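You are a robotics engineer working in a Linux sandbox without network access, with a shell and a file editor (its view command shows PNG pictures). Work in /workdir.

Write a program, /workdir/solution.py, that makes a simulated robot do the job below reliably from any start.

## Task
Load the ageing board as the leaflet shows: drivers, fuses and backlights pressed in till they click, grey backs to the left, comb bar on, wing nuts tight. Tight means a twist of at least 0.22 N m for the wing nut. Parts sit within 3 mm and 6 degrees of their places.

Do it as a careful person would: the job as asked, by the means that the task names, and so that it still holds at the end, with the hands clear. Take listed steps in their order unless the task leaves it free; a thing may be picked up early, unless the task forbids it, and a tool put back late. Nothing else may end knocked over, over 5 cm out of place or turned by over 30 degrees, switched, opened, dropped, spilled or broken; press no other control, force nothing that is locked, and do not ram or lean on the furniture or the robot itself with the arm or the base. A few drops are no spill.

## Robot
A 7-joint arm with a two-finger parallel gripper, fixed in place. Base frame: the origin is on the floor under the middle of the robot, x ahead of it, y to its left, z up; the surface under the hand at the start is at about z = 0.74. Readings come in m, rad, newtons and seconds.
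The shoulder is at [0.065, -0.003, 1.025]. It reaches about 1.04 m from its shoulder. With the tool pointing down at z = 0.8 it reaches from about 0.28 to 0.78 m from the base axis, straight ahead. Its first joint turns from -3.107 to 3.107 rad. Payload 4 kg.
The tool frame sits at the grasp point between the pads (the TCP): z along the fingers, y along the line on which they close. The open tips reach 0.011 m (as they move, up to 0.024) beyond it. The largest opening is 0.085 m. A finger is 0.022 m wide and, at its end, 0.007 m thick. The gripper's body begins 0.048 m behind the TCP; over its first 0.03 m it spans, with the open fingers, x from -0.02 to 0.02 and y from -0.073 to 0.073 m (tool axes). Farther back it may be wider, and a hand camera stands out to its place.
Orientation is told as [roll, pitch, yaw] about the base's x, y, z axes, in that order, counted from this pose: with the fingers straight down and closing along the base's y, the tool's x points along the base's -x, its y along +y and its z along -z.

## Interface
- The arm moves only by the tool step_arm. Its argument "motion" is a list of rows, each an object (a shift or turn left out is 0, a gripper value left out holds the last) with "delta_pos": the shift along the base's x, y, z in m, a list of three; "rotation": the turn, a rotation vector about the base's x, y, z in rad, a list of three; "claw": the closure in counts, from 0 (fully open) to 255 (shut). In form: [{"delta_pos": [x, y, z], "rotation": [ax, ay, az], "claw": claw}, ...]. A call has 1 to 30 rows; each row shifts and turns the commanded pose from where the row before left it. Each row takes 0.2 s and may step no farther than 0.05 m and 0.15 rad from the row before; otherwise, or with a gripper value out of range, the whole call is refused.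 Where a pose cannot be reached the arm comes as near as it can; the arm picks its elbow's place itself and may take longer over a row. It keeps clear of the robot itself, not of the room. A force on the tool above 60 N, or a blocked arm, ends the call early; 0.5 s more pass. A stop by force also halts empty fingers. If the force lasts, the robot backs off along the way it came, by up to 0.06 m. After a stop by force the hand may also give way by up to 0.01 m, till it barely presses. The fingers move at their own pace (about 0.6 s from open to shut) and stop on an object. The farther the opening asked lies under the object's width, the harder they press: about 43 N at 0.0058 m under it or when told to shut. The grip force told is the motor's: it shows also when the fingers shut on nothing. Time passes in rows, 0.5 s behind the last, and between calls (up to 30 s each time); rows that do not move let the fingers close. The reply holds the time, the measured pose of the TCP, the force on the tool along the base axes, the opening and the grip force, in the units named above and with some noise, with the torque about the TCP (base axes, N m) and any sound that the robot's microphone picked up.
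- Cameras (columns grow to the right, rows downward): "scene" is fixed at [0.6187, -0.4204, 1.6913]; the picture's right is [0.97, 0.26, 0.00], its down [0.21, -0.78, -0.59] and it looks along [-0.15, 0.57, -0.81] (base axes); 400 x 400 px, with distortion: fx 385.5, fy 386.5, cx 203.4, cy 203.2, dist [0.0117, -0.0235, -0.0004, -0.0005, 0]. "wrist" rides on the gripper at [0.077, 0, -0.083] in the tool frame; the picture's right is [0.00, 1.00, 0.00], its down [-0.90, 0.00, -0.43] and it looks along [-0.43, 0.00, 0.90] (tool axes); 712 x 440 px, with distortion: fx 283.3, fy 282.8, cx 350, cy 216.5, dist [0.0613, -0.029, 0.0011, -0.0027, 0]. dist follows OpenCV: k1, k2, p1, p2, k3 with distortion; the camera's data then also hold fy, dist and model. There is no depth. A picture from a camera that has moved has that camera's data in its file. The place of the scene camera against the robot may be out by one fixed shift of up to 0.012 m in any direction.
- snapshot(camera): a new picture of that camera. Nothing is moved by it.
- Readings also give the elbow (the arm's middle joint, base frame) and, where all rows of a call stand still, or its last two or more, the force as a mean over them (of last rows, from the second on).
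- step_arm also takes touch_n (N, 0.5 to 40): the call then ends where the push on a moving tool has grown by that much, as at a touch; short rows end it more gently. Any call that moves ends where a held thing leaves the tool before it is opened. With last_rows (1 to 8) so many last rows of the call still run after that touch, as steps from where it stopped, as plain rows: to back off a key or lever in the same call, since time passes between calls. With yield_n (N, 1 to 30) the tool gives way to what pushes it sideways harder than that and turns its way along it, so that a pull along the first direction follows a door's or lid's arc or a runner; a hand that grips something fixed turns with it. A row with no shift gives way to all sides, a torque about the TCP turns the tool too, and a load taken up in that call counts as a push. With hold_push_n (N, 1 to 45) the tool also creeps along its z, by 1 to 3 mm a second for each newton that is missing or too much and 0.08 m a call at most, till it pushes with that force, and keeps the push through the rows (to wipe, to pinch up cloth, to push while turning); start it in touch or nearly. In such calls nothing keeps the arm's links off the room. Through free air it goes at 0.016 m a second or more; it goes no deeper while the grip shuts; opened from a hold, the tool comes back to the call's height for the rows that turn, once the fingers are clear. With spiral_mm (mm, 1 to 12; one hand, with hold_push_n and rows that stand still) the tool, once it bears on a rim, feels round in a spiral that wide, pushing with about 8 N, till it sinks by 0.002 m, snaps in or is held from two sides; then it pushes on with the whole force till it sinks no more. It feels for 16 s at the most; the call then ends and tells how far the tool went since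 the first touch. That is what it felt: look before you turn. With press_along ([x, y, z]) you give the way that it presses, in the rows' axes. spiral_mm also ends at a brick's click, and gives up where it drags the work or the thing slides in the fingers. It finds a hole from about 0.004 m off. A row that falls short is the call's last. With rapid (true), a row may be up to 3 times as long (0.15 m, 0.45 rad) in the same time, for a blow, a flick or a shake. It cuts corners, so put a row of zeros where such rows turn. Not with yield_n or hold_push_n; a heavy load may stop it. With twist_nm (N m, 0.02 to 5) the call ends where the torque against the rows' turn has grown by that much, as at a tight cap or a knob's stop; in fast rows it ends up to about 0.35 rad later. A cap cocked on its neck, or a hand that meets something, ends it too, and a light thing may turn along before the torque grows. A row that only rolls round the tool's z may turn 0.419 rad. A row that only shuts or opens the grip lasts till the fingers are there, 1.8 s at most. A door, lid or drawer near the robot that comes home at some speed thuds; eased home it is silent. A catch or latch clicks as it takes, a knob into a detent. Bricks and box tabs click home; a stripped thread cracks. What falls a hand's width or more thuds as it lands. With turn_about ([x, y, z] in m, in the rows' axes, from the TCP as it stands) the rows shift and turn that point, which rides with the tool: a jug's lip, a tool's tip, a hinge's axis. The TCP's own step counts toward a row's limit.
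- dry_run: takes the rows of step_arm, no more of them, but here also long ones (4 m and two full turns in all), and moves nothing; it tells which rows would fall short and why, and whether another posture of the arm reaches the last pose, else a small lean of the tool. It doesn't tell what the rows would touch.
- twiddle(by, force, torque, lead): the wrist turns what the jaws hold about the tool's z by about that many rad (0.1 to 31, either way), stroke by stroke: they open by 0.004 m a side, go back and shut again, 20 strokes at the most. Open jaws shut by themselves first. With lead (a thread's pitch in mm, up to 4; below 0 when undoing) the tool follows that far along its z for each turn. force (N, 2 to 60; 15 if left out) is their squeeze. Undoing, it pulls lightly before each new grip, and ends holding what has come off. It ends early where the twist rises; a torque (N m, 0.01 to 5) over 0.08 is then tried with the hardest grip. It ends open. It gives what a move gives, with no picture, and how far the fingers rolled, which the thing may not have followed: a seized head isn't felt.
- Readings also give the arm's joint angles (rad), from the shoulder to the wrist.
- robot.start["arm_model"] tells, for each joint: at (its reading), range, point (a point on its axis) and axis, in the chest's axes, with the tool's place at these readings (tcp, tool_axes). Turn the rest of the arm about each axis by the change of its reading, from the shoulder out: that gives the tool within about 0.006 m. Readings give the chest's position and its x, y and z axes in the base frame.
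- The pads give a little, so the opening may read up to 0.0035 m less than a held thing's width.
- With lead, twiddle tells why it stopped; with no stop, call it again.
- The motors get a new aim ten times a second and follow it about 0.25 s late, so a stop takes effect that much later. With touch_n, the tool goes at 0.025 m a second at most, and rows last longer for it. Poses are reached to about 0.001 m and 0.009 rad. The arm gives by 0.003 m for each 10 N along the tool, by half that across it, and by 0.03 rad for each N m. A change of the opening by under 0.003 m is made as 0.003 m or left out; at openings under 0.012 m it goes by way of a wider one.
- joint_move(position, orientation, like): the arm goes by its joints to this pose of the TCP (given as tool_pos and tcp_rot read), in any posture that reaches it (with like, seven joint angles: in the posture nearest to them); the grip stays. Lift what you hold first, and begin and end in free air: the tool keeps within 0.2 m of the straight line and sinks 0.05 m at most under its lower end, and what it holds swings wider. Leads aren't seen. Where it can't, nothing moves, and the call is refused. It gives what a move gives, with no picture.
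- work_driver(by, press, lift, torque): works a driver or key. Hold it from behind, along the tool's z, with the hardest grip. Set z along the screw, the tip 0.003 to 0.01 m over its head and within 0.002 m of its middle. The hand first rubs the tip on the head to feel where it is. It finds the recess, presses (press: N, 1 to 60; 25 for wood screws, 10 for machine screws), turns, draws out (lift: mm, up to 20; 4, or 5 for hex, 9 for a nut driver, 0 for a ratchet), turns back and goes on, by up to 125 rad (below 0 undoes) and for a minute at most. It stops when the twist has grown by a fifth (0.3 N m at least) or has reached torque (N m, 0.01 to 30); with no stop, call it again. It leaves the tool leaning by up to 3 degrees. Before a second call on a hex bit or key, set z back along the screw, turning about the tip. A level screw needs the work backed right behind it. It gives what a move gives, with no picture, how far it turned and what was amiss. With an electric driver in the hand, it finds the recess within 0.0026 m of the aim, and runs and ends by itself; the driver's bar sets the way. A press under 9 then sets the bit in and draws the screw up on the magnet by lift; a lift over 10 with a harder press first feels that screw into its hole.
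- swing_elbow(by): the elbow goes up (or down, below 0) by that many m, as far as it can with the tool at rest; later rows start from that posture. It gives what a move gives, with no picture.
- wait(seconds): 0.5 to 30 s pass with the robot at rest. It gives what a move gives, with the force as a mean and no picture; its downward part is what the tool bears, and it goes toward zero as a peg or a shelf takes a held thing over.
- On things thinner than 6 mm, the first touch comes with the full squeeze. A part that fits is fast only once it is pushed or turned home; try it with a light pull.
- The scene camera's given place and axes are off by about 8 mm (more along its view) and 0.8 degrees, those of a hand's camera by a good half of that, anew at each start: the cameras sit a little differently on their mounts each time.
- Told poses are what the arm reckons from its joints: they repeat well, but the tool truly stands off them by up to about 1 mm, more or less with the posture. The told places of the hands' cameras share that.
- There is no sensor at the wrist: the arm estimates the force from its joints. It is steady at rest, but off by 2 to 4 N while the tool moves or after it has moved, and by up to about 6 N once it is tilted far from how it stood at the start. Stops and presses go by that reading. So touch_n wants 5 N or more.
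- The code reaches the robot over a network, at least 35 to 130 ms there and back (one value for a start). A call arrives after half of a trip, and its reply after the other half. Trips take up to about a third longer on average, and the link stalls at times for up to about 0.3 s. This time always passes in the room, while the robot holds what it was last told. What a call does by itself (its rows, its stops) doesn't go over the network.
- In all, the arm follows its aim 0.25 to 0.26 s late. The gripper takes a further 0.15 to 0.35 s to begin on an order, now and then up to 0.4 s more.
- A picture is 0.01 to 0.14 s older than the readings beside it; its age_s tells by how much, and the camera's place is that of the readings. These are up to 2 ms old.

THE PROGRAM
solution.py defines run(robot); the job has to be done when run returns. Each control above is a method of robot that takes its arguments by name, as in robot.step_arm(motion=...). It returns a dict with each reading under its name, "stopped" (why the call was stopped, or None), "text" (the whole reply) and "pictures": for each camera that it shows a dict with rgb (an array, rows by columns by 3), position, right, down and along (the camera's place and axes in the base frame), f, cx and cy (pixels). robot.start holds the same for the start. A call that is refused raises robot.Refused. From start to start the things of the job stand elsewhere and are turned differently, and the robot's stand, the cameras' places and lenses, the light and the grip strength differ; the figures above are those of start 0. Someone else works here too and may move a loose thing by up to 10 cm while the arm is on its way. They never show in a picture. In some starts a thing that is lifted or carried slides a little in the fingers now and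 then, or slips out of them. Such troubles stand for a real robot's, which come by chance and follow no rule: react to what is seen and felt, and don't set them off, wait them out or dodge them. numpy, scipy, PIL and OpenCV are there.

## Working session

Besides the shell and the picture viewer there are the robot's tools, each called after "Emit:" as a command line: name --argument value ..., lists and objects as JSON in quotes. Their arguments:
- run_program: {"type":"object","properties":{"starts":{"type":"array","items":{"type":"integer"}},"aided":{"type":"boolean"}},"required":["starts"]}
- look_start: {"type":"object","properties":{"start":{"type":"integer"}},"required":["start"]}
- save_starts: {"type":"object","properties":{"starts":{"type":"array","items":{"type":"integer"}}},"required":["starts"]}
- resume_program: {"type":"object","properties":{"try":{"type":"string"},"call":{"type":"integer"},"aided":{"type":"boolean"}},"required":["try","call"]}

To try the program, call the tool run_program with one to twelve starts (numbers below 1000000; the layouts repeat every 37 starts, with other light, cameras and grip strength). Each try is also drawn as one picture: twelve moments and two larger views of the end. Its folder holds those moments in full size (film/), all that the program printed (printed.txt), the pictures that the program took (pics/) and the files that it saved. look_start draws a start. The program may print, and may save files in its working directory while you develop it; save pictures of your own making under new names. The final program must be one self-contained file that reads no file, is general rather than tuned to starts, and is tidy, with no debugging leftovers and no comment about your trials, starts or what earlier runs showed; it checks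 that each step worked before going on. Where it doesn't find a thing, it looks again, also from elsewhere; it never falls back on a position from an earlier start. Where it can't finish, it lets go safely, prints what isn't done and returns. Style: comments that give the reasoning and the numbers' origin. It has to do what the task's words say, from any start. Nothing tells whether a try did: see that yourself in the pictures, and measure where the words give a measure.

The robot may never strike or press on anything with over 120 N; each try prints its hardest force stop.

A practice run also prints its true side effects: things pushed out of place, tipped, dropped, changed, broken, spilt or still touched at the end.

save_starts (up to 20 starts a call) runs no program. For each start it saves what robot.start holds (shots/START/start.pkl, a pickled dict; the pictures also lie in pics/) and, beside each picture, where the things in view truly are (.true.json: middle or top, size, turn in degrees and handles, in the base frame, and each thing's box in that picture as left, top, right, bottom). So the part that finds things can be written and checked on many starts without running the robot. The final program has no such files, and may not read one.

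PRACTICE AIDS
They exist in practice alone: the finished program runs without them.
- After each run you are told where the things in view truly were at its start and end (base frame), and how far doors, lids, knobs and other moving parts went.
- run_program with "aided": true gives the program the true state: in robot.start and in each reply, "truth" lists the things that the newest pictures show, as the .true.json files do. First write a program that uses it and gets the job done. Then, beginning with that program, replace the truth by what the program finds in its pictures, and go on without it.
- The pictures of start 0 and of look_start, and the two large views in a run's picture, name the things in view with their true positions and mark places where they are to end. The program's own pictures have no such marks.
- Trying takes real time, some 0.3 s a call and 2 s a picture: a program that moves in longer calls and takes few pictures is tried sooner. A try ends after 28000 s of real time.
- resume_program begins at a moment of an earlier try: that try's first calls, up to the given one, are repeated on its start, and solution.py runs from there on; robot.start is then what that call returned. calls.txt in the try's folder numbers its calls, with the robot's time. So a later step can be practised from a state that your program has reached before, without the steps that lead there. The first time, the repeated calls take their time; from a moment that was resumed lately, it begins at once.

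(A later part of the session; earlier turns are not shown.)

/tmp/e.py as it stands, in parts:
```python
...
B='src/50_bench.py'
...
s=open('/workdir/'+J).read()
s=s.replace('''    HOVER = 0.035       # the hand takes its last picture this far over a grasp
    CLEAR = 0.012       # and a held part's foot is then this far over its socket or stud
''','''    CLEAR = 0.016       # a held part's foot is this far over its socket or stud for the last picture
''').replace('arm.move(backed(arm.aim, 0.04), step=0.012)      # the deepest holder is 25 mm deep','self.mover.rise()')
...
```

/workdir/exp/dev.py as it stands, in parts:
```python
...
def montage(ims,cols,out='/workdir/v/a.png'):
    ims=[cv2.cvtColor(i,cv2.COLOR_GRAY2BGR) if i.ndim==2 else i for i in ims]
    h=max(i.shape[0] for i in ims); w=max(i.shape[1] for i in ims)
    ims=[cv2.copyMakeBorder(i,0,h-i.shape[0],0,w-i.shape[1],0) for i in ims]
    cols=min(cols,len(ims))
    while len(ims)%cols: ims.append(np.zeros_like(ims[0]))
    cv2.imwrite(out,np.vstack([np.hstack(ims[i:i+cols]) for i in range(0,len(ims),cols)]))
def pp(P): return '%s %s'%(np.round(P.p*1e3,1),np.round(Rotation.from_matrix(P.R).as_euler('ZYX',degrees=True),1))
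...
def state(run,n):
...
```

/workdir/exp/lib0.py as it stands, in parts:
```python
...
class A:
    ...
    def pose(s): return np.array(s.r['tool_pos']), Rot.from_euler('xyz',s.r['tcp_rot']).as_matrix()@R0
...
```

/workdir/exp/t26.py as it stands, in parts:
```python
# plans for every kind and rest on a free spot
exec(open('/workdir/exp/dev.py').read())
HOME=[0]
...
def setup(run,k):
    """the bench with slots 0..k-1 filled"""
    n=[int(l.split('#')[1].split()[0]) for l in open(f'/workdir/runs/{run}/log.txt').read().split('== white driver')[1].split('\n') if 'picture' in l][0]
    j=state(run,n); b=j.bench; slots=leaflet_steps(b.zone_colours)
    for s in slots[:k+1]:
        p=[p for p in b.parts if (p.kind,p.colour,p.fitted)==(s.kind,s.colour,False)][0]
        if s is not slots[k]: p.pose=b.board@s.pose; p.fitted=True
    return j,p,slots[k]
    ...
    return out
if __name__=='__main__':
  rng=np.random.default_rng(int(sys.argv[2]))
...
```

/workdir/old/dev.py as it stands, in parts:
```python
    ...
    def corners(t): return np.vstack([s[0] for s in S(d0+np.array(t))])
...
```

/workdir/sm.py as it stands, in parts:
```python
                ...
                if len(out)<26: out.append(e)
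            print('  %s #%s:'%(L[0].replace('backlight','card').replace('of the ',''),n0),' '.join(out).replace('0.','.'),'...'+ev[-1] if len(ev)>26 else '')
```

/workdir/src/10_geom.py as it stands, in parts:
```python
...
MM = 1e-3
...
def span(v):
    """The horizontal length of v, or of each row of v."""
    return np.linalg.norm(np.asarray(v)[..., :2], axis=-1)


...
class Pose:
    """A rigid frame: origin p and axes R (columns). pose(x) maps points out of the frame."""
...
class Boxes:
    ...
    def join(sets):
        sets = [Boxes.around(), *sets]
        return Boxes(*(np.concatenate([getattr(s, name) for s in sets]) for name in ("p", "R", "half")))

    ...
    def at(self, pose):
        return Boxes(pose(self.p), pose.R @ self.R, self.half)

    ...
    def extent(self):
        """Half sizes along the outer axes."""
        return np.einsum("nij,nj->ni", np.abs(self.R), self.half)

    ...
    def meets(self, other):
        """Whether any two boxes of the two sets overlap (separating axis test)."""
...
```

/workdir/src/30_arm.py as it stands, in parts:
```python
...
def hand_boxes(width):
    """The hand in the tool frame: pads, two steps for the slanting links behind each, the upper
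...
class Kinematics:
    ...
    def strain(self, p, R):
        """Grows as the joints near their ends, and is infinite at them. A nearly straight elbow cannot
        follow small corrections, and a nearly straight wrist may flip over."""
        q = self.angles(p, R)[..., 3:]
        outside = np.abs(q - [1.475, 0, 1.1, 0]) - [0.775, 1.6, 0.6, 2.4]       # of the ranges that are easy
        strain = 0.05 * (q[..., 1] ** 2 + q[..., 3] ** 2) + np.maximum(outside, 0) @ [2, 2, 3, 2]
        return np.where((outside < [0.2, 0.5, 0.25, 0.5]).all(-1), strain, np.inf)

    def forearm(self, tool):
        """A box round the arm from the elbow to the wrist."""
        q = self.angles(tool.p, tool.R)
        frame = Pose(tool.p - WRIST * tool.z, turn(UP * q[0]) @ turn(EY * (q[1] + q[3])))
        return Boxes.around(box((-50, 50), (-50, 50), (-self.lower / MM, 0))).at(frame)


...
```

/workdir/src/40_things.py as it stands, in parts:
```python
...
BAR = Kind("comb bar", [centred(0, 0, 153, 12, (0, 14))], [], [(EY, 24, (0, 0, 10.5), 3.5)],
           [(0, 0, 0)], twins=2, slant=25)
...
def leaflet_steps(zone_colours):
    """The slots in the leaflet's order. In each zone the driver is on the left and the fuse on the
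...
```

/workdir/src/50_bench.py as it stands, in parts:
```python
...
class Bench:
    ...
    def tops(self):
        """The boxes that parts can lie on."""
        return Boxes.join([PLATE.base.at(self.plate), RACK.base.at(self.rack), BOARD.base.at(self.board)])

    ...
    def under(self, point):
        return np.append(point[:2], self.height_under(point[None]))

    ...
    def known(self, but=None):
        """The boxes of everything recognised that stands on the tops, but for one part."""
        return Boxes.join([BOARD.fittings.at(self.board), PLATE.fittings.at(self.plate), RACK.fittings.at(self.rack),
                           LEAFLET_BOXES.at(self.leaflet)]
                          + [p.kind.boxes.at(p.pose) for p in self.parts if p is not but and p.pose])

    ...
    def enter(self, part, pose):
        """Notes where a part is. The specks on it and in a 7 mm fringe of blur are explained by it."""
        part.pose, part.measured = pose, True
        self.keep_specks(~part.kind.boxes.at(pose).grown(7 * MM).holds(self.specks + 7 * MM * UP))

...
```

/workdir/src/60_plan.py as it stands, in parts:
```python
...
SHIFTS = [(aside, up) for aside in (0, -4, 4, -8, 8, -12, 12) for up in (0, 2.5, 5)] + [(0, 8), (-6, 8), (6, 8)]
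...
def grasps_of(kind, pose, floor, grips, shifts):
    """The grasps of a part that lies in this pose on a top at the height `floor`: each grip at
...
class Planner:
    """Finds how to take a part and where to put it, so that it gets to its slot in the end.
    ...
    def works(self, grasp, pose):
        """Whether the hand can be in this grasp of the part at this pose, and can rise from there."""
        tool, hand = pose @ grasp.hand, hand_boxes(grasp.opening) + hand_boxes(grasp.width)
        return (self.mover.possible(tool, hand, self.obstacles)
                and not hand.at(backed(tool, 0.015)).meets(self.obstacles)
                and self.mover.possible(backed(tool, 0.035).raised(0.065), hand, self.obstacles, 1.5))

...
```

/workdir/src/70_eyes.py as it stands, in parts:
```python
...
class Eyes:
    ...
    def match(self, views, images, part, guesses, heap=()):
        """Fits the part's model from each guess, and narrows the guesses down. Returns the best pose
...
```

```bash
cd /workdir && cat exp/dev.py exp/t27.py exp/res.py ev.sh mv.sh sm.py; ls runs | tail -12; sed -i "s/\.replace('0\.','\.')/ /" sm.py; grep -n "replace" sm.py
```

```text
import pickle,glob,sys,time
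for f in sorted(glob.glob('/workdir/src/*.py')): exec(compile(open(f).read(),f,'exec'))
np.set_printoptions(suppress=True,linewidth=170,precision=3)
@functools.lru_cache(None)
def loadlog(run): return pickle.load(open(f'/workdir/runs/{run}/log.pkl','rb'))
def rpose(r): return Pose(r['tool_pos'],Rotation.from_euler('xyz',r['tcp_rot']).as_matrix()@TOOL_DOWN)
def mkview(l,gain=1,mount=Pose()): return View(l[1],hand_boxes(l[2]['width'])[:9].at(rpose(l[2])),gain,mount)
def draw(view,model,pose,s=2,crop=None,col=(0,0,255),im=None,screens=Boxes.around(),mid=None):
    if im is None: im=cv2.resize(np.clip(view.rgb[:,:,::-1],0,255).astype('u1'),None,fx=s,fy=s,interpolation=cv2.INTER_CUBIC)
    pts,_,_=model.outline(view,pose,screens,1.0)
    for p in view.pixels(pose(pts)):
        q=np.rint((p+0.5)*s-0.5).astype(int)
        if 0<=q[0]<im.shape[1] and 0<=q[1]<im.shape[0]: im[q[1],q[0]]=col
    if crop:
        c=(view.pixels(pose(model.start.mean(0) if mid is None else mid))*s).astype(int); im=cv2.copyMakeBorder(im,crop,crop,crop,crop,0)
        c=np.clip(c,0,[im.shape[1]-2*crop,im.shape[0]-2*crop]); im=im[c[1]:c[1]+2*crop,c[0]:c[0]+2*crop]
    return im
def montage(ims,cols,out='/workdir/v/a.png'):
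    ims=[cv2.cvtColor(i,cv2.COLOR_GRAY2BGR) if i.ndim==2 else i for i in ims]
    h=max(i.shape[0] for i in ims); w=max(i.shape[1] for i in ims)
    ims=[cv2.copyMakeBorder(i,0,h-i.shape[0],0,w-i.shape[1],0) for i in ims]
    cols=min(cols,len(ims))
    while len(ims)%cols: ims.append(np.zeros_like(ims[0]))
    cv2.imwrite(out,np.vstack([np.hstack(ims[i:i+cols]) for i in range(0,len(ims),cols)]))
def pp(P): return '%s %s'%(np.round(P.p*1e3,1),np.round(Rotation.from_matrix(P.R).as_euler('ZYX',degrees=True),1))
import warnings; warnings.filterwarnings('ignore',message='Gimbal')
import json
from PIL import Image
KINDS={k.name:k for k in (DRIVER,FUSE,CARD,TUBE,BAR,NUT)}
def _ps(o): return None if o is None else Pose(o[1],o[2])
def entry(run,n):
    return [e for e in loadlog(run) if e['n']<=n][-1]
@functools.lru_cache(None)
def _pics(run): return [(f[:-5],json.load(open(f))) for f in sorted(glob.glob(f'/workdir/runs/{run}/pics/*_wrist.json'),key=lambda f:int(f.split('/')[-1].split('_')[0]))[1:]]
def picture(run,n):
    L=loadlog(run); k=[e['n'] for e in L].index(n); P=_pics(run)
    f,d=P[k] if len(P)==len(L) else min(P,key=lambda p:np.linalg.norm(p[1]['position']-_ps(L[k]['tool'])(CAMERA)))
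    assert np.linalg.norm(d['position']-_ps(L[k]['tool'])(CAMERA))<0.003
    return dict(d,rgb=np.array(Image.open(f+'.png').convert('RGB')))
def view_of(run,e,mount=None):
    if isinstance(e,int): e=entry(run,e)
    v=View(picture(run,e['n']),hand_boxes(e['width'])[:9].at(_ps(e['tool'])),e['gain'],mount or _ps(e['mount'])); v.n=e['n']; v.truth=e['truth']; return v
class FakeRobot:
    class Refused(Exception): pass
    def __init__(s,k=0): s.start=pickle.load(open(f'/workdir/shots/{k}/start.pkl','rb'))
def state(run,n):
    e=entry(run,n); j=Job(FakeRobot()); b=j.bench
    b.board,b.plate,b.rack,b.leaflet=map(_ps,e['fix']); b.table=e['table']; b.rim=e['rim']; b.zone_colours=e['zones']
    b.specks,b.speck_colours=e['specks'][0].astype(float),e['specks'][1].astype(int)
    for name,col,pose,fit_ in e['parts']:
        p=Part(KINDS[name],col,_ps(pose)); p.fitted=fit_; b.parts.append(p)
    t=_ps(e['tool']); j.arm.aim=t; j.arm.reply=dict(j.arm.reply,tool_pos=t.p,tcp_rot=Rotation.from_matrix(t.R@TOOL_DOWN).as_euler('xyz'),width=e['width'])
    j.eyes.mount=_ps(e['mount'])
    if e['held']: j.held=_ps(e['held'][1])
    return j
def bgr(v,s=1): return cv2.resize(np.clip(v.rgb[:,:,::-1],0,255).astype('u1'),None,fx=s,fy=s,interpolation=cv2.INTER_AREA if s<1 else cv2.INTER_CUBIC)
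exec(open('/workdir/exp/cases.py').read())
__name__='x'
exec(open('/workdir/exp/t26.py').read())
import collections
def why(P,g,pose):
    tool=pose@g.hand; hand=hand_boxes(g.opening)+hand_boxes(g.width); K=P.mover.arm.kinematics
    hit=[k%12 for k in range(24) if hand[[k]].at(tool).meets(P.obstacles)]
    if hit: return 'hit%s'%sorted({('pad','l1','l2','l3')[h%4] if h<8 else ('body','wrist','cam','cam2')[h-8] for h in hit})
    if K.strain(tool.p,tool.R)>=0.6: return 'strain'
    if K.forearm(tool).meets(P.obstacles): return 'forearm'
    return 'ok' if P.works(g,pose) else 'rise'
def table(run,k,R,ms=False):
    j,p,slot=setup(run,k); b=j.bench
    if p.pose is None: p.pose=Pose([.5,0,.74])
    spot=b.free_spots(p)[0]; home=b.board@slot.pose; p.pose=p.kind.resting(R,spot)
    P=Planner(j.mover,p,home); G=Grasps(p.kind,p.pose,b.table,ms); rows=collections.defaultdict(set)
    for g in G:
        if -g.hand.z[2]<np.cos(p.kind.slant): continue
        a=p.pose@g.hand
        w=collections.Counter(why(P,g,p.kind.resting(turn(UP*y*DEG)@R,spot)) for y in range(0,360,30))
        key=(round(g.width*1e3),round(stance(a)[1]/DEG),round(stance(home@g.hand)[1]/DEG))
        rows[key].add((w['ok'] or str(w.most_common(1)[0][0]),tuple(why(P,g,home@t) for t in p.kind.twins[:2])))
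    for key in sorted(rows): print(key,sorted(rows[key],key=lambda r:-('ok' in r[1]))[:2])
if len(sys.argv)>1: table(sys.argv[1],int(sys.argv[2]),eval(sys.argv[3]))
# resume support: RES=(run, picture number of the state)
def _ps(o): return None if o is None else Pose(o[1],o[2])
def restore(robot,run,n):
    e=[e for e in pickle.load(open(f'/workdir/runs/{run}/log.pkl','rb')) if e['n']<=n][-1]
    st=pickle.load(open('/workdir/shots/%d/start.pkl'%(int(run.split('start')[1])%37),'rb'))
    K=Kinematics(st); Kinematics.__init__=lambda s,x:s.__dict__.update(K.__dict__)
    j=Job(robot); b=j.bench
    b.board,b.plate,b.rack,b.leaflet=map(_ps,e['fix']); b.table=e['table']; b.rim=e['rim']; b.zone_colours=e['zones']
    b.specks,b.speck_colours=e['specks'][0].astype(float),e['specks'][1].astype(int)
    KINDS={k.name:k for k in (DRIVER,FUSE,CARD,TUBE,BAR,NUT)}
    for name,col,pose,f in e['parts']:
        p=Part(KINDS[name],col,_ps(pose)); p.fitted=f; p.measured=f or p.kind in (DRIVER,BAR,NUT); b.parts.append(p)
    j.eyes.mount=_ps(e['mount']); j.eyes.gain=e['gain']; j.undone=[]
    if e['held']: j.held=_ps(e['held'][1])
    return j
#!/bin/sh
# ev.sh run from-pattern [width]: events only
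sed -n "/$2/,\$p" /workdir/runs/$1/log.txt | grep -v "^    #" | sed 's/ ([0-9].[0-9]s)//; s/  */ /g' | cut -c1-${3:-170}
#!/bin/sh
# mv.sh run from to: all lines between two call numbers
sed -n "/^    #$2 /,/^    #$3 /p" /workdir/runs/$1/log.txt | grep -v picture | sed "s/'stops so far[^']*'//; s/ er=\[[^]]*\]//; s/ ([0-9].[0-9]s)//; s/  */ /g; s/hold_push_n/push/; s/; the commanded pose is now the measured one//; s/\[\]//; s/ Tz=[^ ]*//; s/approached as far as the arm can//" | cut -c1-${4:-200}
import sys,re,glob
# sm.py run...: one line for each slot that had a trouble
for pat in sys.argv[1:]:
  for d in sorted(glob.glob('/workdir/runs/%s*'%pat)):
    t=open(d+'/log.txt').read(); last=re.findall(r' t=(\d+)',t)
    print('##',d.split('/')[-1],'t',last[-1],'unwinds',t.count('UNWIND'),'forcestops',t.count('passed its limit'),'Traceback'*('Traceback' in t))
    for sec in t.split('\n== ')[1:]:
        L=sec.split('\n'); ev=[]; n=None; n0=None; best=None
        for l in L[1:]:
            m=re.match(r'    #(\d+)',l)
            if m: n=m[1]; n0=n0 or n; continue
            if l.startswith('  DROP'): ev.append('DROP'+l.split()[1][0])
            elif l.startswith('  !!'):
                x=re.sub(r".*Trouble\(.",'',l); x=re.sub(r'a move was stopped: (stopped in row \d+: )?|; the comm.*|.\)$','',x)
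                x='slip' if 'left the tool' in x and 'harness' not in x else None if 'harness' in x else '!'+re.sub(r'the (\w+ )?(driver|fuse( of the \w+ zone)?|backlight( \d)?|wing nut|spacer tube|comb bar) ?','',x)[:26]
                if x and (not ev or ev[-1].split('#')[0]!=x): ev.append(x+'#'+str(n))
            elif l.startswith('  examine'): ev.append('x')
            elif l.startswith('  match'):
                m=re.search(r'score (\S+) \[(.*?)\] \[(.*?)\]',l); s=float(m[1])
                if s>0.3 and ev and (ev[-1]=='x' or ev[-1][0]=='x' and s>float(ev[-1][1:4])): ev[-1]='x%3.0f'%(s*100) if 0 else 'x%.2f'%s
            elif l.startswith('  plan'):
                m=re.search(r'w=(\d+)/\d+ d=(\S+) yaw \S+ lean (\S+) roll (\S+) -> (\w+) yaw \S+ lean (\S+)',l)
                ev.append('(w%s d%s %s%s>%s%s)'%(m[1],m[2],m[3],'' if abs(int(m[4]))<5 else 'r'+m[4],m[6],m[5][0]) if m else 'NOPLAN')
            elif l.startswith('  seat') and ' False ' in l: ev.append('miss')
            elif l.startswith('  push_home'): ev.append('push'+l.split()[1][0])
            elif l.startswith('FAILED'): ev.append('FAILED')
        if any(e[0] in '!DmpFNs' for e in ev):
            out=[]
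            for e in ev:
                if len(out)<26: out.append(e)
            print('  %s #%s:'%(L[0].replace('backlight','card').replace('of the ',''),n0),' '.join(out).replace('0.','.'),'...'+ev[-1] if len(ev)>26 else '')
023_start2
023_start22
023_start3
023_start5
023_start6
023_start7
023_start8
024_start8
025_start0
025_start3
025_start6
025_start7
31:            print('  %s #%s:'%(L[0].replace('backlight','card').replace('of the ',''),n0),' '.join(out) ,'...'+ev[-1] if len(ev)>26 else '')
```

```bash
cd /workdir && for s in 0 3 6 7; do echo "== $s"; grep -n -B3 "plan NONE" runs/025_start$s/log.txt | grep -v "^--" | grep -E "match|NONE" | cut -c1-170 | awk '!seen[substr($0,index($0,"plan"),40)]++' | head -16; done
```

```text
== 0
1746-  match #1278 white spacer tube g=1 n=0 score -0.36 [759.6  99.4 751.4] [-44.7  -3.3   3.7] TRUTH silver sp d=[ 42.9  -4.2 -40.2] tilt 90/5 yaw -90.0 (0.0s)
1747-  match #1278 white spacer tube g=5 n=36 score 0.38 [732.7  95.3 753.3] [90.4 -0.  90. ] TRUTH silver sp d=[25.3 -0.6 -1.3] tilt 90/90 yaw -90.0 (0.2s)
1748-  match #1278 white spacer tube g=125 n=0 score 0.87 [840.7  95.8 754.1] [ 87.5  58.4 -93.1] TRUTH silver sp d=[-0.7 -0.7 -0.9] tilt 90/92 yaw -90.0 (1.4s)
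1749:  plan NONE [840.7  95.8 754.1] [ 87.5  58.4 -93.1] (2.7s)
1759-  match #1285 white spacer tube g=1 n=0 score 0.88 [840.7  95.9 752.1] [ 90.   58.1 -90.2] TRUTH silver sp d=[-0.7 -0.7 -0. ] tilt 90/90 yaw -90.0 (0.0s)
1760:  plan NONE [840.7  95.9 752.1] [ 90.   58.1 -90.2] (2.8s)
1770-  match #1292 white spacer tube g=1 n=0 score 0.90 [840.6  96.1 751.8] [ 90.3  57.9 -89.9] TRUTH silver sp d=[-0.6 -0.9  0.2] tilt 90/90 yaw -90.0 (0.0s)
1771:  plan NONE [840.6  96.1 751.8] [ 90.3  57.9 -89.9] (2.8s)
1781-  match #1299 white spacer tube g=1 n=0 score 0.85 [840.7  95.9 752.1] [ 89.8  60.6 -90.5] TRUTH silver sp d=[-0.7 -0.7  0.1] tilt 90/90 yaw -90.0 (0.1s)
1782:  plan NONE [840.7  95.9 752.1] [ 89.8  60.6 -90.5] (2.9s)
1792-  match #1306 white spacer tube g=1 n=0 score 0.90 [840.5  95.8 752.1] [ 90.1  56.7 -90.1] TRUTH silver sp d=[-0.5 -0.7 -0.1] tilt 90/90 yaw -90.0 (0.1s)
1793:  plan NONE [840.5  95.8 752.1] [ 90.1  56.7 -90.1] (2.9s)
1803-  match #1313 white spacer tube g=1 n=0 score 0.89 [840.5  95.8 751.8] [ 90.1  54.5 -90.1] TRUTH silver sp d=[-0.5 -0.7  0.2] tilt 90/90 yaw -90.0 (0.1s)
1804:  plan NONE [840.5  95.8 751.8] [ 90.1  54.5 -90.1] (2.8s)
1814-  match #1320 white spacer tube g=1 n=0 score 0.90 [840.5  95.8 751.7] [ 90.4  58.9 -89.8] TRUTH silver sp d=[-0.5 -0.6  0.3] tilt 90/90 yaw -90.0 (0.0s)
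1815:  plan NONE [840.5  95.8 751.7] [ 90.4  58.9 -89.8] (2.8s)
== 3
2408-  match #1764 orange backlight g=12 n=127 score 0.43 [110.  517.6 740.8] [ 16.6   0.  -90. ] TRUTH white plu d=[0.2 0.7 0.2] tilt 90/90 yaw 6.0 (0.5s)
2409-  match #1764 white backlight g=12 n=127 score 0.43 [110.  517.6 740.8] [ 16.6   0.  -90. ] TRUTH white plu d=[0.2 0.7 0.2] tilt 90/90 yaw 6.0 (0.4s)
2410-  match #1764 orange backlight g=132 n=0 score 0.46 [ 83.3 606.7 740.8] [-163.3   -0.   -90. ] TRUTH white plu d=[ 2.5 -7.   0.2] tilt 90/90 yaw 6.0 (2.1s)
2411:  plan NONE [123.  603.6 742.3] [-4.1  3.7 88.1] (0.9s)
2421-  match #1771 orange backlight g=1 n=0 score 0.79 [123.1 603.5 742.2] [-4.1  3.7 88.1] TRUTH orange pl d=[-0.1  0.9  0.5] tilt 88/88 yaw -164.0 (0.1s)
2422:  plan NONE [123.1 603.5 742.2] [-4.1  3.7 88.1] (0.8s)
2432-  match #1778 orange backlight g=1 n=0 score 0.88 [123.3 603.6 742.1] [-4.3  5.3 88.1] TRUTH orange pl d=[-0.3  0.7  0.5] tilt 88/88 yaw -164.0 (0.1s)
2433:  plan NONE [123.3 603.6 742.1] [-4.3  5.3 88.1] (1.8s)
2443-  match #1785 orange backlight g=1 n=0 score 0.90 [123.3 603.6 742.4] [-4.3  5.3 88.2] TRUTH orange pl d=[-0.3  0.7  0.3] tilt 88/88 yaw -164.0 (0.1s)
2444:  plan NONE [123.3 603.6 742.4] [-4.3  5.3 88.2] (1.8s)
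2455-  match #1792 orange backlight g=12 n=124 score 0.39 [ 83.4 606.9 740.8] [-163.4   -0.   -90. ] TRUTH white plu d=[ 2.5 -7.2  0.2] tilt 90/90 yaw 6.0 (0.4s)
2456-  match #1792 white backlight g=12 n=124 score 0.39 [ 83.4 606.9 740.8] [-163.4   -0.   -90. ] TRUTH white plu d=[ 2.5 -7.2  0.2] tilt 90/90 yaw 6.0 (0.4s)
2457-  match #1792 orange backlight g=132 n=0 score 0.47 [110.  517.9 743.5] [ 16.6  -6.4 -90.3] TRUTH white plu d=[ 0.1  0.4 -2.3] tilt 90/90 yaw 6.0 (1.9s)
2458:  plan NONE [123.  603.6 742.1] [-4.1  3.5 88.1] (0.9s)
3042-  match #2205 white spacer tube g=1 n=0 score -0.40 [682.8 141.5 739.6] [-91.4  -1.1  -6.7] TRUTH silver sp d=[ 30.4  56.9 -32.3] tilt 90/7 yaw 163.0 (0.0s)
3043-  match #2205 white spacer tube g=125 n=0 score 0.84 [705.1 159.9 747.8] [-17.7 -56.8 -89.6] TRUTH silver sp d=[0.6 0.  0. ] tilt 90/90 yaw 163.0 (1.9s)
== 6
514-  match #379 purple fuse g=1 n=0 score 0.05 [ 440.9 -460.3  741.1] [-90.    0.2  -1.3] TRUTH purple fu d=[ 35.9 -13.7  -5.1] tilt 87/1 yaw -20.0 (0.0s)
515-  match #379 purple fuse g=174 n=0 score 0.79 [ 480.3 -464.   748.5] [159.7  21.  -95.7] TRUTH purple fu d=[-0.2 -0.5 -1.6] tilt 87/95 yaw -20.0 (1.5s)
516:  plan NONE [ 480.3 -464.   748.5] [159.7  21.  -95.7] (0.4s)
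1107-  match #795 white backlight g=12 n=115 score 0.66 [567.8  88.3 751. ] [ 1.  31.2 90.1] TRUTH green plu d=[0.6 0.2 1. ] tilt 90/90 yaw -179.0 (0.4s)
1108-  match #795 green backlight g=12 n=117 score 0.66 [567.8  88.3 751.1] [ 1.  31.2 90.1] TRUTH green plu d=[0.6 0.2 1. ] tilt 90/90 yaw -179.0 (0.5s)
1109-  match #795 green backlight g=132 n=0 score 0.90 [568.7  88.3 751. ] [ 0.4 35.6 89.3] TRUTH green plu d=[-0.3  0.2  0.6] tilt 90/89 yaw -179.0 (2.4s)
1110:  plan NONE [568.7  88.3 751. ] [ 0.4 35.6 89.3] (1.7s)
1124-  match #806 green backlight g=1 n=0 score 0.89 [568.5  88.2 752.2] [ 1.  35.3 90. ] TRUTH green plu d=[-0.2  0.3 -0.2] tilt 90/90 yaw -179.0 (0.1s)
1125:  plan NONE [568.5  88.2 752.2] [ 1.  35.3 90. ] (1.8s)
1142-  match #818 green backlight g=1 n=0 score 0.90 [568.4  88.2 751.9] [ 0.8 35.4 89.8] TRUTH green plu d=[-0.2  0.2  0. ] tilt 90/90 yaw -179.0 (0.1s)
1143:  plan NONE [568.4  88.2 751.9] [ 0.8 35.4 89.8] (1.9s)
1159-  match #831 green backlight g=1 n=0 score 0.89 [568.4  88.4 752.1] [ 0.9 35.4 89.9] TRUTH green plu d=[-0.1  0.1 -0.2] tilt 90/90 yaw -179.0 (0.1s)
1160:  plan NONE [568.4  88.4 752.1] [ 0.9 35.4 89.9] (1.9s)
1175-  match #845 green backlight g=1 n=0 score 0.90 [568.4  88.2 752. ] [ 0.9 35.4 90. ] TRUTH green plu d=[-0.1  0.3 -0. ] tilt 90/90 yaw -179.0 (0.1s)
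1176:  plan NONE [568.4  88.2 752. ] [ 0.9 35.4 90. ] (1.8s)
1190-  match #856 green backlight g=1 n=0 score 0.88 [568.5  88.4 751.7] [ 0.6 35.2 89.6] TRUTH green plu d=[-0.2  0.1  0.1] tilt 90/90 yaw -179.0 (0.1s)
== 7
602-  match #467 purple fuse g=1 n=0 score 0.10 [739.2 -43.2 739.9] [-40.6  10.9   6.1] TRUTH purple fu d=[-250.   265.2   25.3] tilt 1/12 yaw -45.0 (0.0s)
603-  match #467 purple fuse g=54 n=13 score 0.91 [733.9 -41.1 743.3] [-41.    0.4  71. ] TRUTH purple fu d=[-237.7  268.3   28.4] tilt 1/71 yaw -45.0 (0.8s)
604:  plan NONE [733.9 -41.1 743.3] [-41.    0.4  71. ] (0.7s)
614-  match #474 purple fuse g=1 n=0 score 0.84 [734.2 -41.1 744.1] [-42.2   0.3  71.7] TRUTH purple fu d=[-237.8  268.2   27.8] tilt 1/72 yaw -45.0 (0.0s)
615:  plan NONE [734.2 -41.1 744.1] [-42.2   0.3  71.7] (0.7s)
625-  match #481 purple fuse g=1 n=0 score 0.74 [734.  -41.1 743.6] [-41.7   2.4  71.7] TRUTH purple fu d=[-237.8  268.3   28.3] tilt 1/72 yaw -45.0 (0.0s)
626-  match #481 purple fuse g=54 n=15 score 0.70 [734.6 -40.5 746.2] [-41.1  -1.3  93.4] TRUTH purple fu d=[-238.   268.    29.4] tilt 1/93 yaw -45.0 (0.8s)
627-  match #481 purple fuse g=174 n=0 score 0.74 [734.  -41.  743.6] [138.3  -2.7 -71.7] TRUTH purple fu d=[-237.8  268.2   28.3] tilt 1/72 yaw -45.0 (2.2s)
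628:  plan NONE [734.  -41.1 743.6] [-41.7   2.4  71.7] (0.7s)
638-  match #488 purple fuse g=1 n=0 score 0.86 [734.1 -41.2 743.9] [-42.1   1.3  71.9] TRUTH purple fu d=[-237.8  268.3   28. ] tilt 1/72 yaw -45.0 (0.0s)
639:  plan NONE [734.1 -41.2 743.9] [-42.1   1.3  71.9] (0.8s)
649-  match #495 purple fuse g=1 n=0 score 0.85 [734.1 -41.4 744.1] [-41.3  -0.2  71.1] TRUTH purple fu d=[-237.8  268.5   27.7] tilt 1/71 yaw -45.0 (0.0s)
650:  plan NONE [734.1 -41.4 744.1] [-41.3  -0.2  71.1] (0.8s)
660-  match #502 purple fuse g=1 n=0 score 0.85 [734.  -41.  743.6] [-41.7   1.5  71.4] TRUTH purple fu d=[-237.8  268.1   28.2] tilt 1/71 yaw -45.0 (0.0s)
661:  plan NONE [734.  -41.  743.6] [-41.7   1.5  71.4] (0.7s)
671-  match #509 purple fuse g=1 n=0 score 0.79 [734.  -41.2 744.2] [-42.2   0.8  71.6] TRUTH purple fu d=[-237.7  268.3   27.6] tilt 1/72 yaw -45.0 (0.0s)
```

```bash
cd /workdir && cat exp/t26.py | head -40; cat > exp/np.py <<'EOF'
exec(open('/workdir/exp/dev.py').read())
import re,collections
def parse_pose(s):
    a,b=re.findall(r'\[(.*?)\]',s)[:2]
    return Pose(np.array(a.split(),float)*MM,Rotation.from_euler('ZYX',np.array(b.split(),float),degrees=True).as_matrix())
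def noplans(run):
    n=None; slot=None; out=[]
    for l in open(f'/workdir/runs/{run}/log.txt'):
        m=re.match(r'    #(\d+) picture',l)
        if m: n=int(m[1])
        if l.startswith('== '): slot=l[3:].strip()
        if l.startswith('  plan NONE'):
            P=parse_pose(l)
            if not out or out[-1][2]!=slot or np.linalg.norm(out[-1][3].p-P.p)>5*MM: out.append((run,n,slot,P))
    return out
def scene(run,n,name,P):
    j=state(run,n); b=j.bench
    slot=[s for s in leaflet_steps(b.zone_colours) if s.name==name][0]
    ps=[p for p in b.parts if (p.kind,p.colour,p.fitted)==(slot.kind,slot.colour,False)]
    p=min(ps,key=lambda p:-1 if p.pose is None else np.linalg.norm(p.pose.p-P.p))
    b.enter(p,P)
    return j,p,slot
def topview(j,p,half=0.15,s=1400,extra=None):
    b=j.bench; c=p.middle; im=np.full((int(2*half*s),)*2+(3,),255,'u1')
    def px(q): return np.rint(np.column_stack([(c[1]-q[:,1]+half)*s,(c[0]-q[:,0]+half)*s])).astype(np.int32)
    def dr(B,col,fill=False):
        for k in np.argsort(B.p[:,2]+B.extent()[:,2]):
            q=B.corners()[k]; h=cv2.convexHull(px(q))
            if fill:
                g=int(np.clip(230-(q[:,2].max()-b.table)*2000,40,230)); cv2.fillConvexPoly(im,h,(g,g,g))
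            cv2.polylines(im,[h],True,col,1)
    dr(b.tops()+b.known(but=p),(0,0,0),True); dr(p.kind.boxes.at(p.pose),(0,0,255))
    for q in px(b.specks): cv2.circle(im,tuple(map(int,q)),1,(255,0,0),-1)
    if extra is not None: dr(extra,(0,160,0))
    return im
def why(P,g,pose):
    tool=pose@g.hand; hand=hand_boxes(g.opening)+hand_boxes(g.width); K=P.mover.arm.kinematics
    hit=[k%12 for k in range(24) if hand[[k]].at(tool).meets(P.obstacles)]
    if hit: return 'hit:'+'+'.join(sorted({('pad','l1','l2','l3')[h%4] if h<8 else ('body','wrist','cam','cam2')[h-8] for h in hit}))
    if K.strain(tool.p,tool.R)>=0.6: return 'strain'
    if K.forearm(tool).meets(P.obstacles): return 'forearm'
    return 'ok' if P.works(g,pose) else 'rise'
CASES=[c for s in (0,3,6,7) for c in noplans('025_start%d'%s)]
if __name__=='__main__':
    ims=[]
    for k,c in enumerate(CASES):
        j,p,slot=scene(*c); b=j.bench; P=Planner(j.mover,p,b.board@slot.pose)
        G=list(grasps_of(p.kind,p.pose,b.under(p.middle)[2],p.kind.grips+p.kind.spare_grips,SHIFTS))
        print(k,c[:3],pp(c[3]),'r=%.2f'%span(p.middle),len(G),collections.Counter(why(P,g,p.pose) for g in G[::3]).most_common(4))
        im=topview(j,p,0.12 if p.kind is not BAR else 0.2,1400 if p.kind is not BAR else 840); cv2.putText(im,str(k),(5,20),0,0.7,(0,0,255),2); ims.append(im)
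    montage(ims,4)
EOF
python exp/np.py
```

```text
# plans for every kind and rest on a free spot
exec(open('/workdir/exp/dev.py').read())
HOME=[0]
def show(r,p):
    if not r: return None
    g,end=r; ish=np.linalg.norm(end.p-HOME[0].p)<1e-6; a=p.pose@g.hand; b=end@g.hand
    return 'w=%.0f/%.0f d=%.1f yaw %.0f lean %.0f roll %.0f -> %s yaw %.0f lean %.0f tilt %.0f'%(g.width*1e3,g.opening*1e3,g.depth*1e3,wrap(stance(a)[0]-bearing(a.p))/DEG,stance(a)[1]/DEG,np.arcsin(a.y[2])/DEG,'HOME' if ish else 'stage',wrap(stance(b)[0]-bearing(b.p))/DEG,stance(b)[1]/DEG,end.tilt/DEG)
def setup(run,k):
    """the bench with slots 0..k-1 filled"""
    n=[int(l.split('#')[1].split()[0]) for l in open(f'/workdir/runs/{run}/log.txt').read().split('== white driver')[1].split('\n') if 'picture' in l][0]
    j=state(run,n); b=j.bench; slots=leaflet_steps(b.zone_colours)
    for s in slots[:k+1]:
        p=[p for p in b.parts if (p.kind,p.colour,p.fitted)==(s.kind,s.colour,False)][0]
        if s is not slots[k]: p.pose=b.board@s.pose; p.fitted=True
    return j,p,slots[k]
def chain(j,p,slot):
    out=[]; b=j.bench; HOME[0]=b.board@slot.pose
    for _ in range(5):
        t=time.time(); r=Planner(j.mover,p,b.board@slot.pose).plan(0); out.append('%s (%.0fs)'%(show(r,p),time.time()-t))
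        if not r or 'HOME' in out[-1]: break
        R=r[1].R
        if p.kind is NUT and r[1].tilt<0.5: R=turn(UP*bearing(r[1].x))
        p.pose=r[1] if p.kind is FUSE and r[1].tilt<0.1 else p.kind.resting(R,b.under(r[1](p.kind.middle)))
    return out
if __name__=='__main__':
  rng=np.random.default_rng(int(sys.argv[2]))
  run=sys.argv[1]
  for k,rests in ((1,DRIVER.rests),(4,FUSE.rests),(10,CARD.rests),(15,TUBE.rests[1:]),(18,NUT.rests+[turn(EX*95*DEG)@turn(UP*20*DEG)])):
    for i,R in enumerate(rests):
        j,p,slot=setup(run,k); b=j.bench
        if p.pose is None: p.pose=Pose([.5,0,.74])
        spot=b.free_spots(p)[0]; p.pose=p.kind.resting(turn(UP*rng.uniform(0,6.28))@R,spot)
        print(p.kind.name,i,' | '.join(chain(j,p,slot)))
0 ('025_start0', 1282, 'left spacer tube') [840.7  95.8 754.1] [ 87.5  58.4 -93.1] r=0.81 2815 [('hit:body+l2+l3+pad+wrist', 127), ('hit:body+l1+l2+l3+pad+wrist', 85), ('hit:pad', 75), ('hit:body+l2+l3+pad', 74)]
1 ('025_start3', 1768, 'orange backlight 2') [123.  603.6 742.3] [-4.1  3.7 88.1] r=0.57 1093 [('strain', 254), ('ok', 83), ('hit:cam', 11), ('hit:wrist', 6)]
2 ('025_start3', 2213, 'right spacer tube') [705.1 159.9 747.8] [-17.7 -56.8 -89.6] r=0.74 2912 [('hit:pad', 205), ('hit:body+l1+l2+l3+pad+wrist', 139), ('hit:l1+pad', 120), ('hit:cam+pad', 55)]
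3 ('025_start3', 2369, 'comb bar') [433.2 184.5 753.3] [-51.8   0.  180. ] r=0.47 932 [('ok', 203), ('strain', 37), ('hit:body+l2+l3+wrist', 17), ('hit:body', 11)]
4 ('025_start6', 383, 'fuse of the orange zone') [ 480.3 -464.   748.5] [159.7  21.  -95.7] r=0.67 343 [('hit:l1+pad', 77), ('hit:l1+l2+pad', 13), ('hit:body+l1+l2+l3+pad+wrist', 7), ('hit:l1+l2+l3+pad', 5)]
5 ('025_start6', 803, 'green backlight 1') [568.7  88.3 751. ] [ 0.4 35.6 89.3] r=0.57 2654 [('hit:body+l1+l2+l3+pad+wrist', 146), ('hit:l1+l2+pad', 131), ('hit:l1+l2+l3+pad+wrist', 115), ('hit:l1+l2+l3+pad', 109)]
6 ('025_start6', 1018, 'green backlight 3') [500.7 189.8 758. ] [ 13.5 -44.9  90.1] r=0.53 9825 [('hit:body+l1+l2+l3+pad+wrist', 677), ('hit:body+cam+l1+l2+l3+pad+wrist', 459), ('hit:wrist', 205), ('hit:l1+l2+l3+pad+wrist', 187)]
7 ('025_start6', 1596, 'right wing nut') [ 375.  -309.8  747.3] [77.  22.6 81.3] r=0.50 737 [('hit:pad', 121), ('hit:l3+pad+wrist', 21), ('hit:l3+pad', 18), ('hit:cam2+l3+pad+wrist', 14)]
8 ('025_start7', 471, 'fuse of the green zone') [733.9 -41.1 743.3] [-41.    0.4  71. ] r=0.73 433 [('hit:pad', 54), ('hit:l1+pad', 46), ('hit:cam+pad', 13), ('hit:l1+pad+wrist', 8)]
9 ('025_start7', 1016, 'green backlight 1') [504.3 190.6 769.6] [  57.1  -33.9 -102.9] r=0.52 695 [('hit:pad', 86), ('hit:l1+pad', 79), ('hit:l1+l2+l3+pad', 19), ('hit:l1+l2+pad', 15)]
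10 ('025_start7', 1178, 'green backlight 1') [612.5 217.1 765. ] [-135.5   -4.7  -92.6] r=0.67 631 [('hit:pad', 56), ('hit:cam+pad', 56), ('hit:pad+wrist', 43), ('hit:cam+pad+wrist', 21)]
11 ('025_start7', 1194, 'green backlight 1') [473.9 256.6 768.7] [44.9 27.3 89.9] r=0.55 2632 [('hit:body+cam+l1+l2+l3+pad+wrist', 385), ('hit:body+l1+l2+l3+pad+wrist', 227), ('hit:cam+l1+l2+l3+pad', 59), ('hit:l1+l2+l3+pad', 51)]
12 ('025_start7', 1332, 'green backlight 3') [373.1 451.6 745.4] [-26.9   0.   90. ] r=0.54 334 [('hit:body+l1+l2+l3+pad', 28), ('hit:body+cam+l1+l2+l3+pad', 23), ('hit:body+l1+l2+l3+pad+wrist', 13), ('hit:body+cam+l1+pad', 10)]
```

View /workdir/v/a.png

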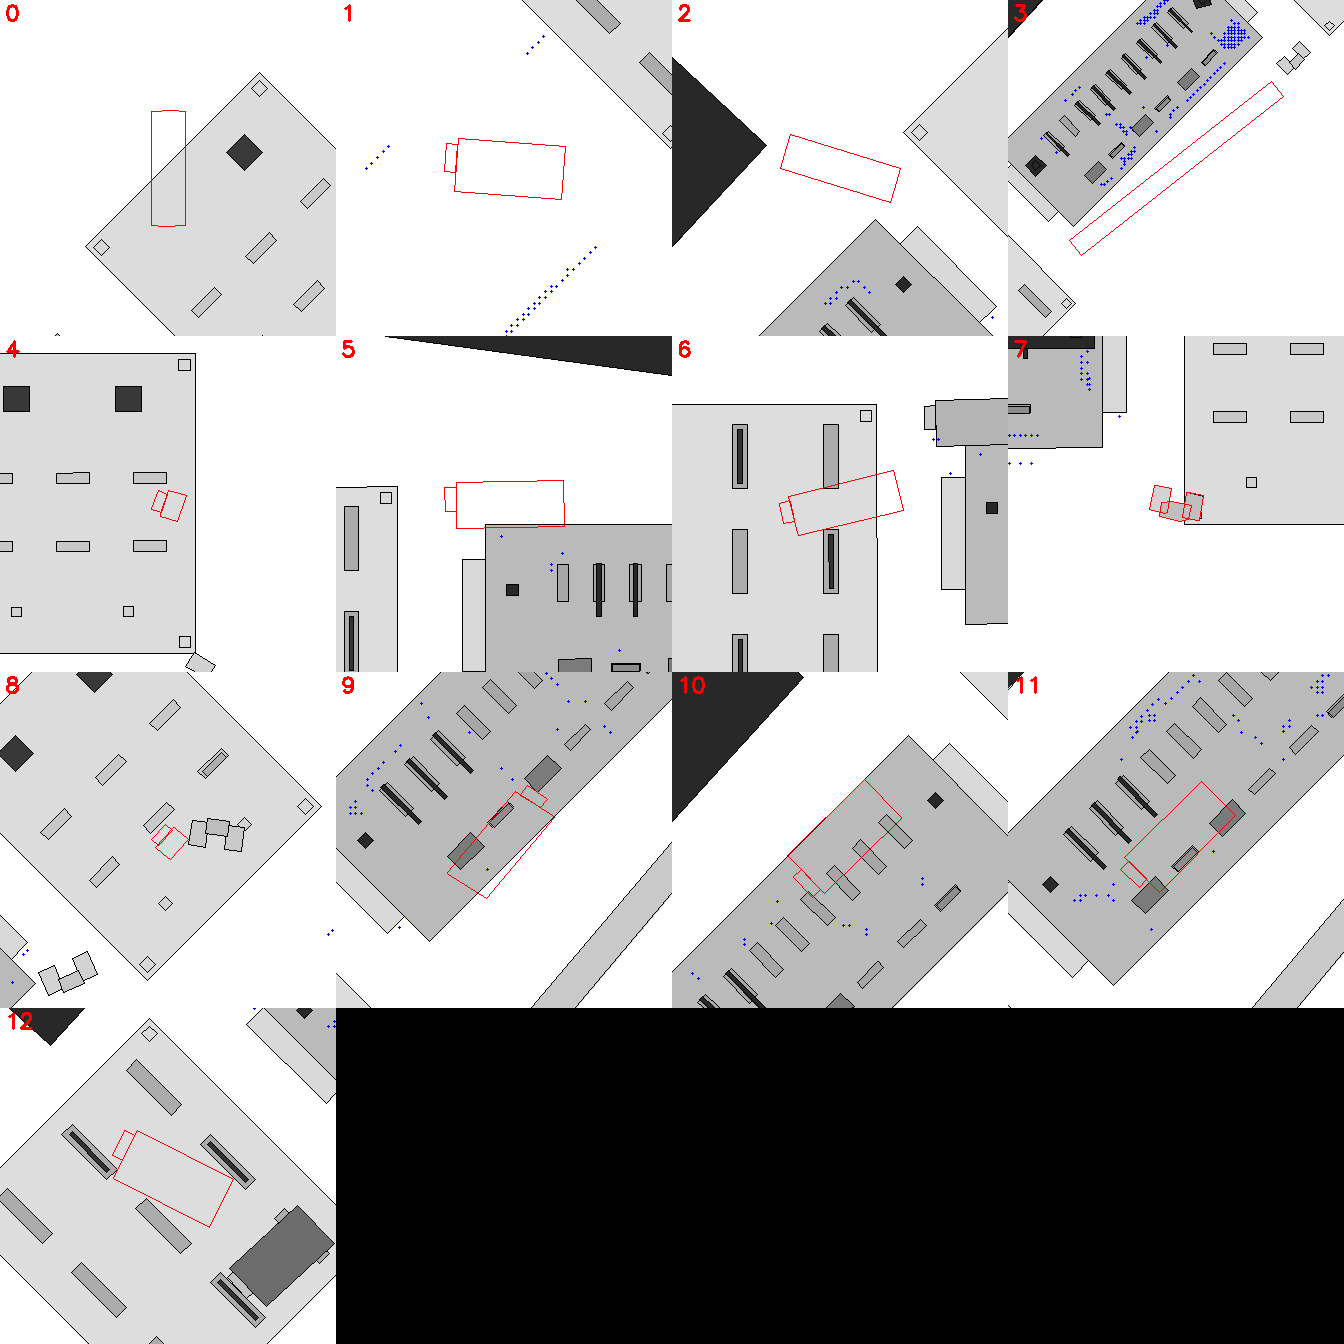

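```bash
cd /workdir && cat > exp/slips.py <<'EOF'
import re,glob,sys
for d in sorted(glob.glob('/workdir/runs/02[2-9]*')+glob.glob('/workdir/runs/0[3-9]*')):
    if len(sys.argv)>1 and not any(a in d for a in sys.argv[1:]): continue
    try: L=open(d+'/log.txt').read().split('\n')
    except: continue
    slot=None; g=None; picks=0; ev=[]
    for i,l in enumerate(L):
        if l.startswith('== '): slot=l[3:]
        if l.startswith('  plan') and 'NONE' not in l: picks+=1; g=None; shut=False
        m=re.match(r'    #(\d+) (\S+).* t=(\d+) p=\[(.*?)\].* w=(\S+)',l)
        if m and slot:
            if g is None and m[2].startswith('2') and len(m[2])==1: g=(int(m[1]),int(m[3]),[float(x) for x in m[4].split()])
            if 'left the tool' in l and g:
                p=[float(x) for x in m[4].split()]
                ev.append('%s pick%d +%dcalls +%ds dxy=%.0f dz=%.0f'%(slot[:18],picks,int(m[1])-g[0],int(m[3])-g[1],((p[0]-g[2][0])**2+(p[1]-g[2][1])**2)**.5,p[2]-g[2][2]))
    print(d.split('/')[-1],'picks',picks,'|',' | '.join(ev))
EOF
python exp/slips.py; grep -n "comb bar" runs/025_start3/log.txt | grep match | cut -c1-200 | head -5
```

```text
022_start0 picks 8 | 
022_start1 picks 27 | 
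022_start2 picks 0 | 
022_start22 picks 13 | orange driver pick5 +4calls +14s dxy=1025 dz=39 | fuse of the green  pick8 +1calls +2s dxy=0 dz=40
022_start5 picks 5 | green driver pick5 +4calls +8s dxy=367 dz=180
022_start6 picks 4 | green driver pick4 +3calls +5s dxy=84 dz=79
023_start0 picks 24 | 
023_start2 picks 49 | white backlight 3 pick20 +2calls +2s dxy=2 dz=0 | white backlight 3 pick21 +1calls +1s dxy=1 dz=0 | green backlight 2 pick23 +1calls +1s dxy=1 dz=40 | green backlight 3 pick25 +4calls +10s dxy=417 dz=39 | green backlight 3 pick28 +1calls +1s dxy=0 dz=-0 | green backlight 3 pick28 +2calls +1s dxy=1 dz=0 | green backlight 3 pick34 +3calls +3s dxy=1 dz=-0 | green backlight 3 pick36 +1calls +1s dxy=1 dz=0 | green backlight 3 pick38 +1calls +1s dxy=1 dz=0 | green backlight 3 pick38 +2calls +1s dxy=1 dz=0 | green backlight 3 pick39 +1calls +1s dxy=1 dz=0 | green backlight 3 pick40 +2calls +2s dxy=1 dz=-0
023_start22 picks 27 | orange driver pick6 +3calls +6s dxy=115 dz=175
023_start3 picks 42 | 
023_start5 picks 32 | white driver pick1 +3calls +10s dxy=768 dz=123 | fuse of the orange pick11 +3calls +5s dxy=169 dz=108
023_start6 picks 25 | green backlight 3 pick16 +1calls +1s dxy=1 dz=40 | left wing nut pick24 +1calls +1s dxy=1 dz=40
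023_start7 picks 45 | green driver pick4 +2calls +7s dxy=22 dz=34
023_start8 picks 27 | white driver pick1 +3calls +9s dxy=562 dz=124 | green driver pick4 +4calls +12s dxy=836 dz=121
024_start8 picks 0 | 
025_start0 picks 39 | 
025_start3 picks 88 | orange driver pick7 +3calls +5s dxy=97 dz=174 | fuse of the green  pick15 +13calls +23s dxy=430 dz=34 | fuse of the orange pick20 +1calls +1s dxy=4 dz=34 | white backlight 2 pick38 +1calls +2s dxy=1 dz=35 | white backlight 2 pick48 +1calls +1s dxy=0 dz=35 | green backlight 1 pick54 +1calls +1s dxy=1 dz=35 | right spacer tube pick85 +3calls +5s dxy=127 dz=176
025_start6 picks 51 | fuse of the green  pick11 +10calls +22s dxy=804 dz=37 | white backlight 1 pick21 +1calls +2s dxy=0 dz=35
025_start7 picks 37 | green driver pick6 +4calls +9s dxy=365 dz=175 | orange driver pick10 +5calls +13s dxy=421 dz=188 | white backlight 2 pick16 +1calls +2s dxy=1 dz=36
64:  match #51 blue comb bar g=2 n=512 score 0.95 [363.3 145.5 739.3] [130.7   0.   -0. ] TRUTH blue comb d=[0.7 0.5 0.7] tilt 0/0 yaw -49.0 (0.1s)
3259:  match #2363 blue comb bar g=1 n=0 score 0.02 [466.2 197.5 739.3] [133.7   0.    0. ] TRUTH blue comb d=[-33.2 -12.5   0.7] tilt 180/0 yaw -52.0 (0.1s)
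3260:  match #2363 blue comb bar g=2 n=414 score 0.71 [409.3 214.9 739.3] [128.3   0.    0. ] TRUTH blue comb d=[ 23.7 -29.9   0.7] tilt 180/0 yaw -52.0 (0.1s)
3261:  match #2363 blue comb bar g=122 n=0 score 0.84 [433.2 184.5 753.3] [-51.8   0.  180. ] TRUTH blue comb d=[-0.2  0.5  0.7] tilt 180/180 yaw -52.0 (2.1s)
3272:  match #2372 blue comb bar g=1 n=0 score 0.90 [432.7 184.7 753.3] [-51.7  -0.  180. ] TRUTH blue comb d=[0.3 0.3 0.7] tilt 180/180 yaw -52.0 (0.1s)
```

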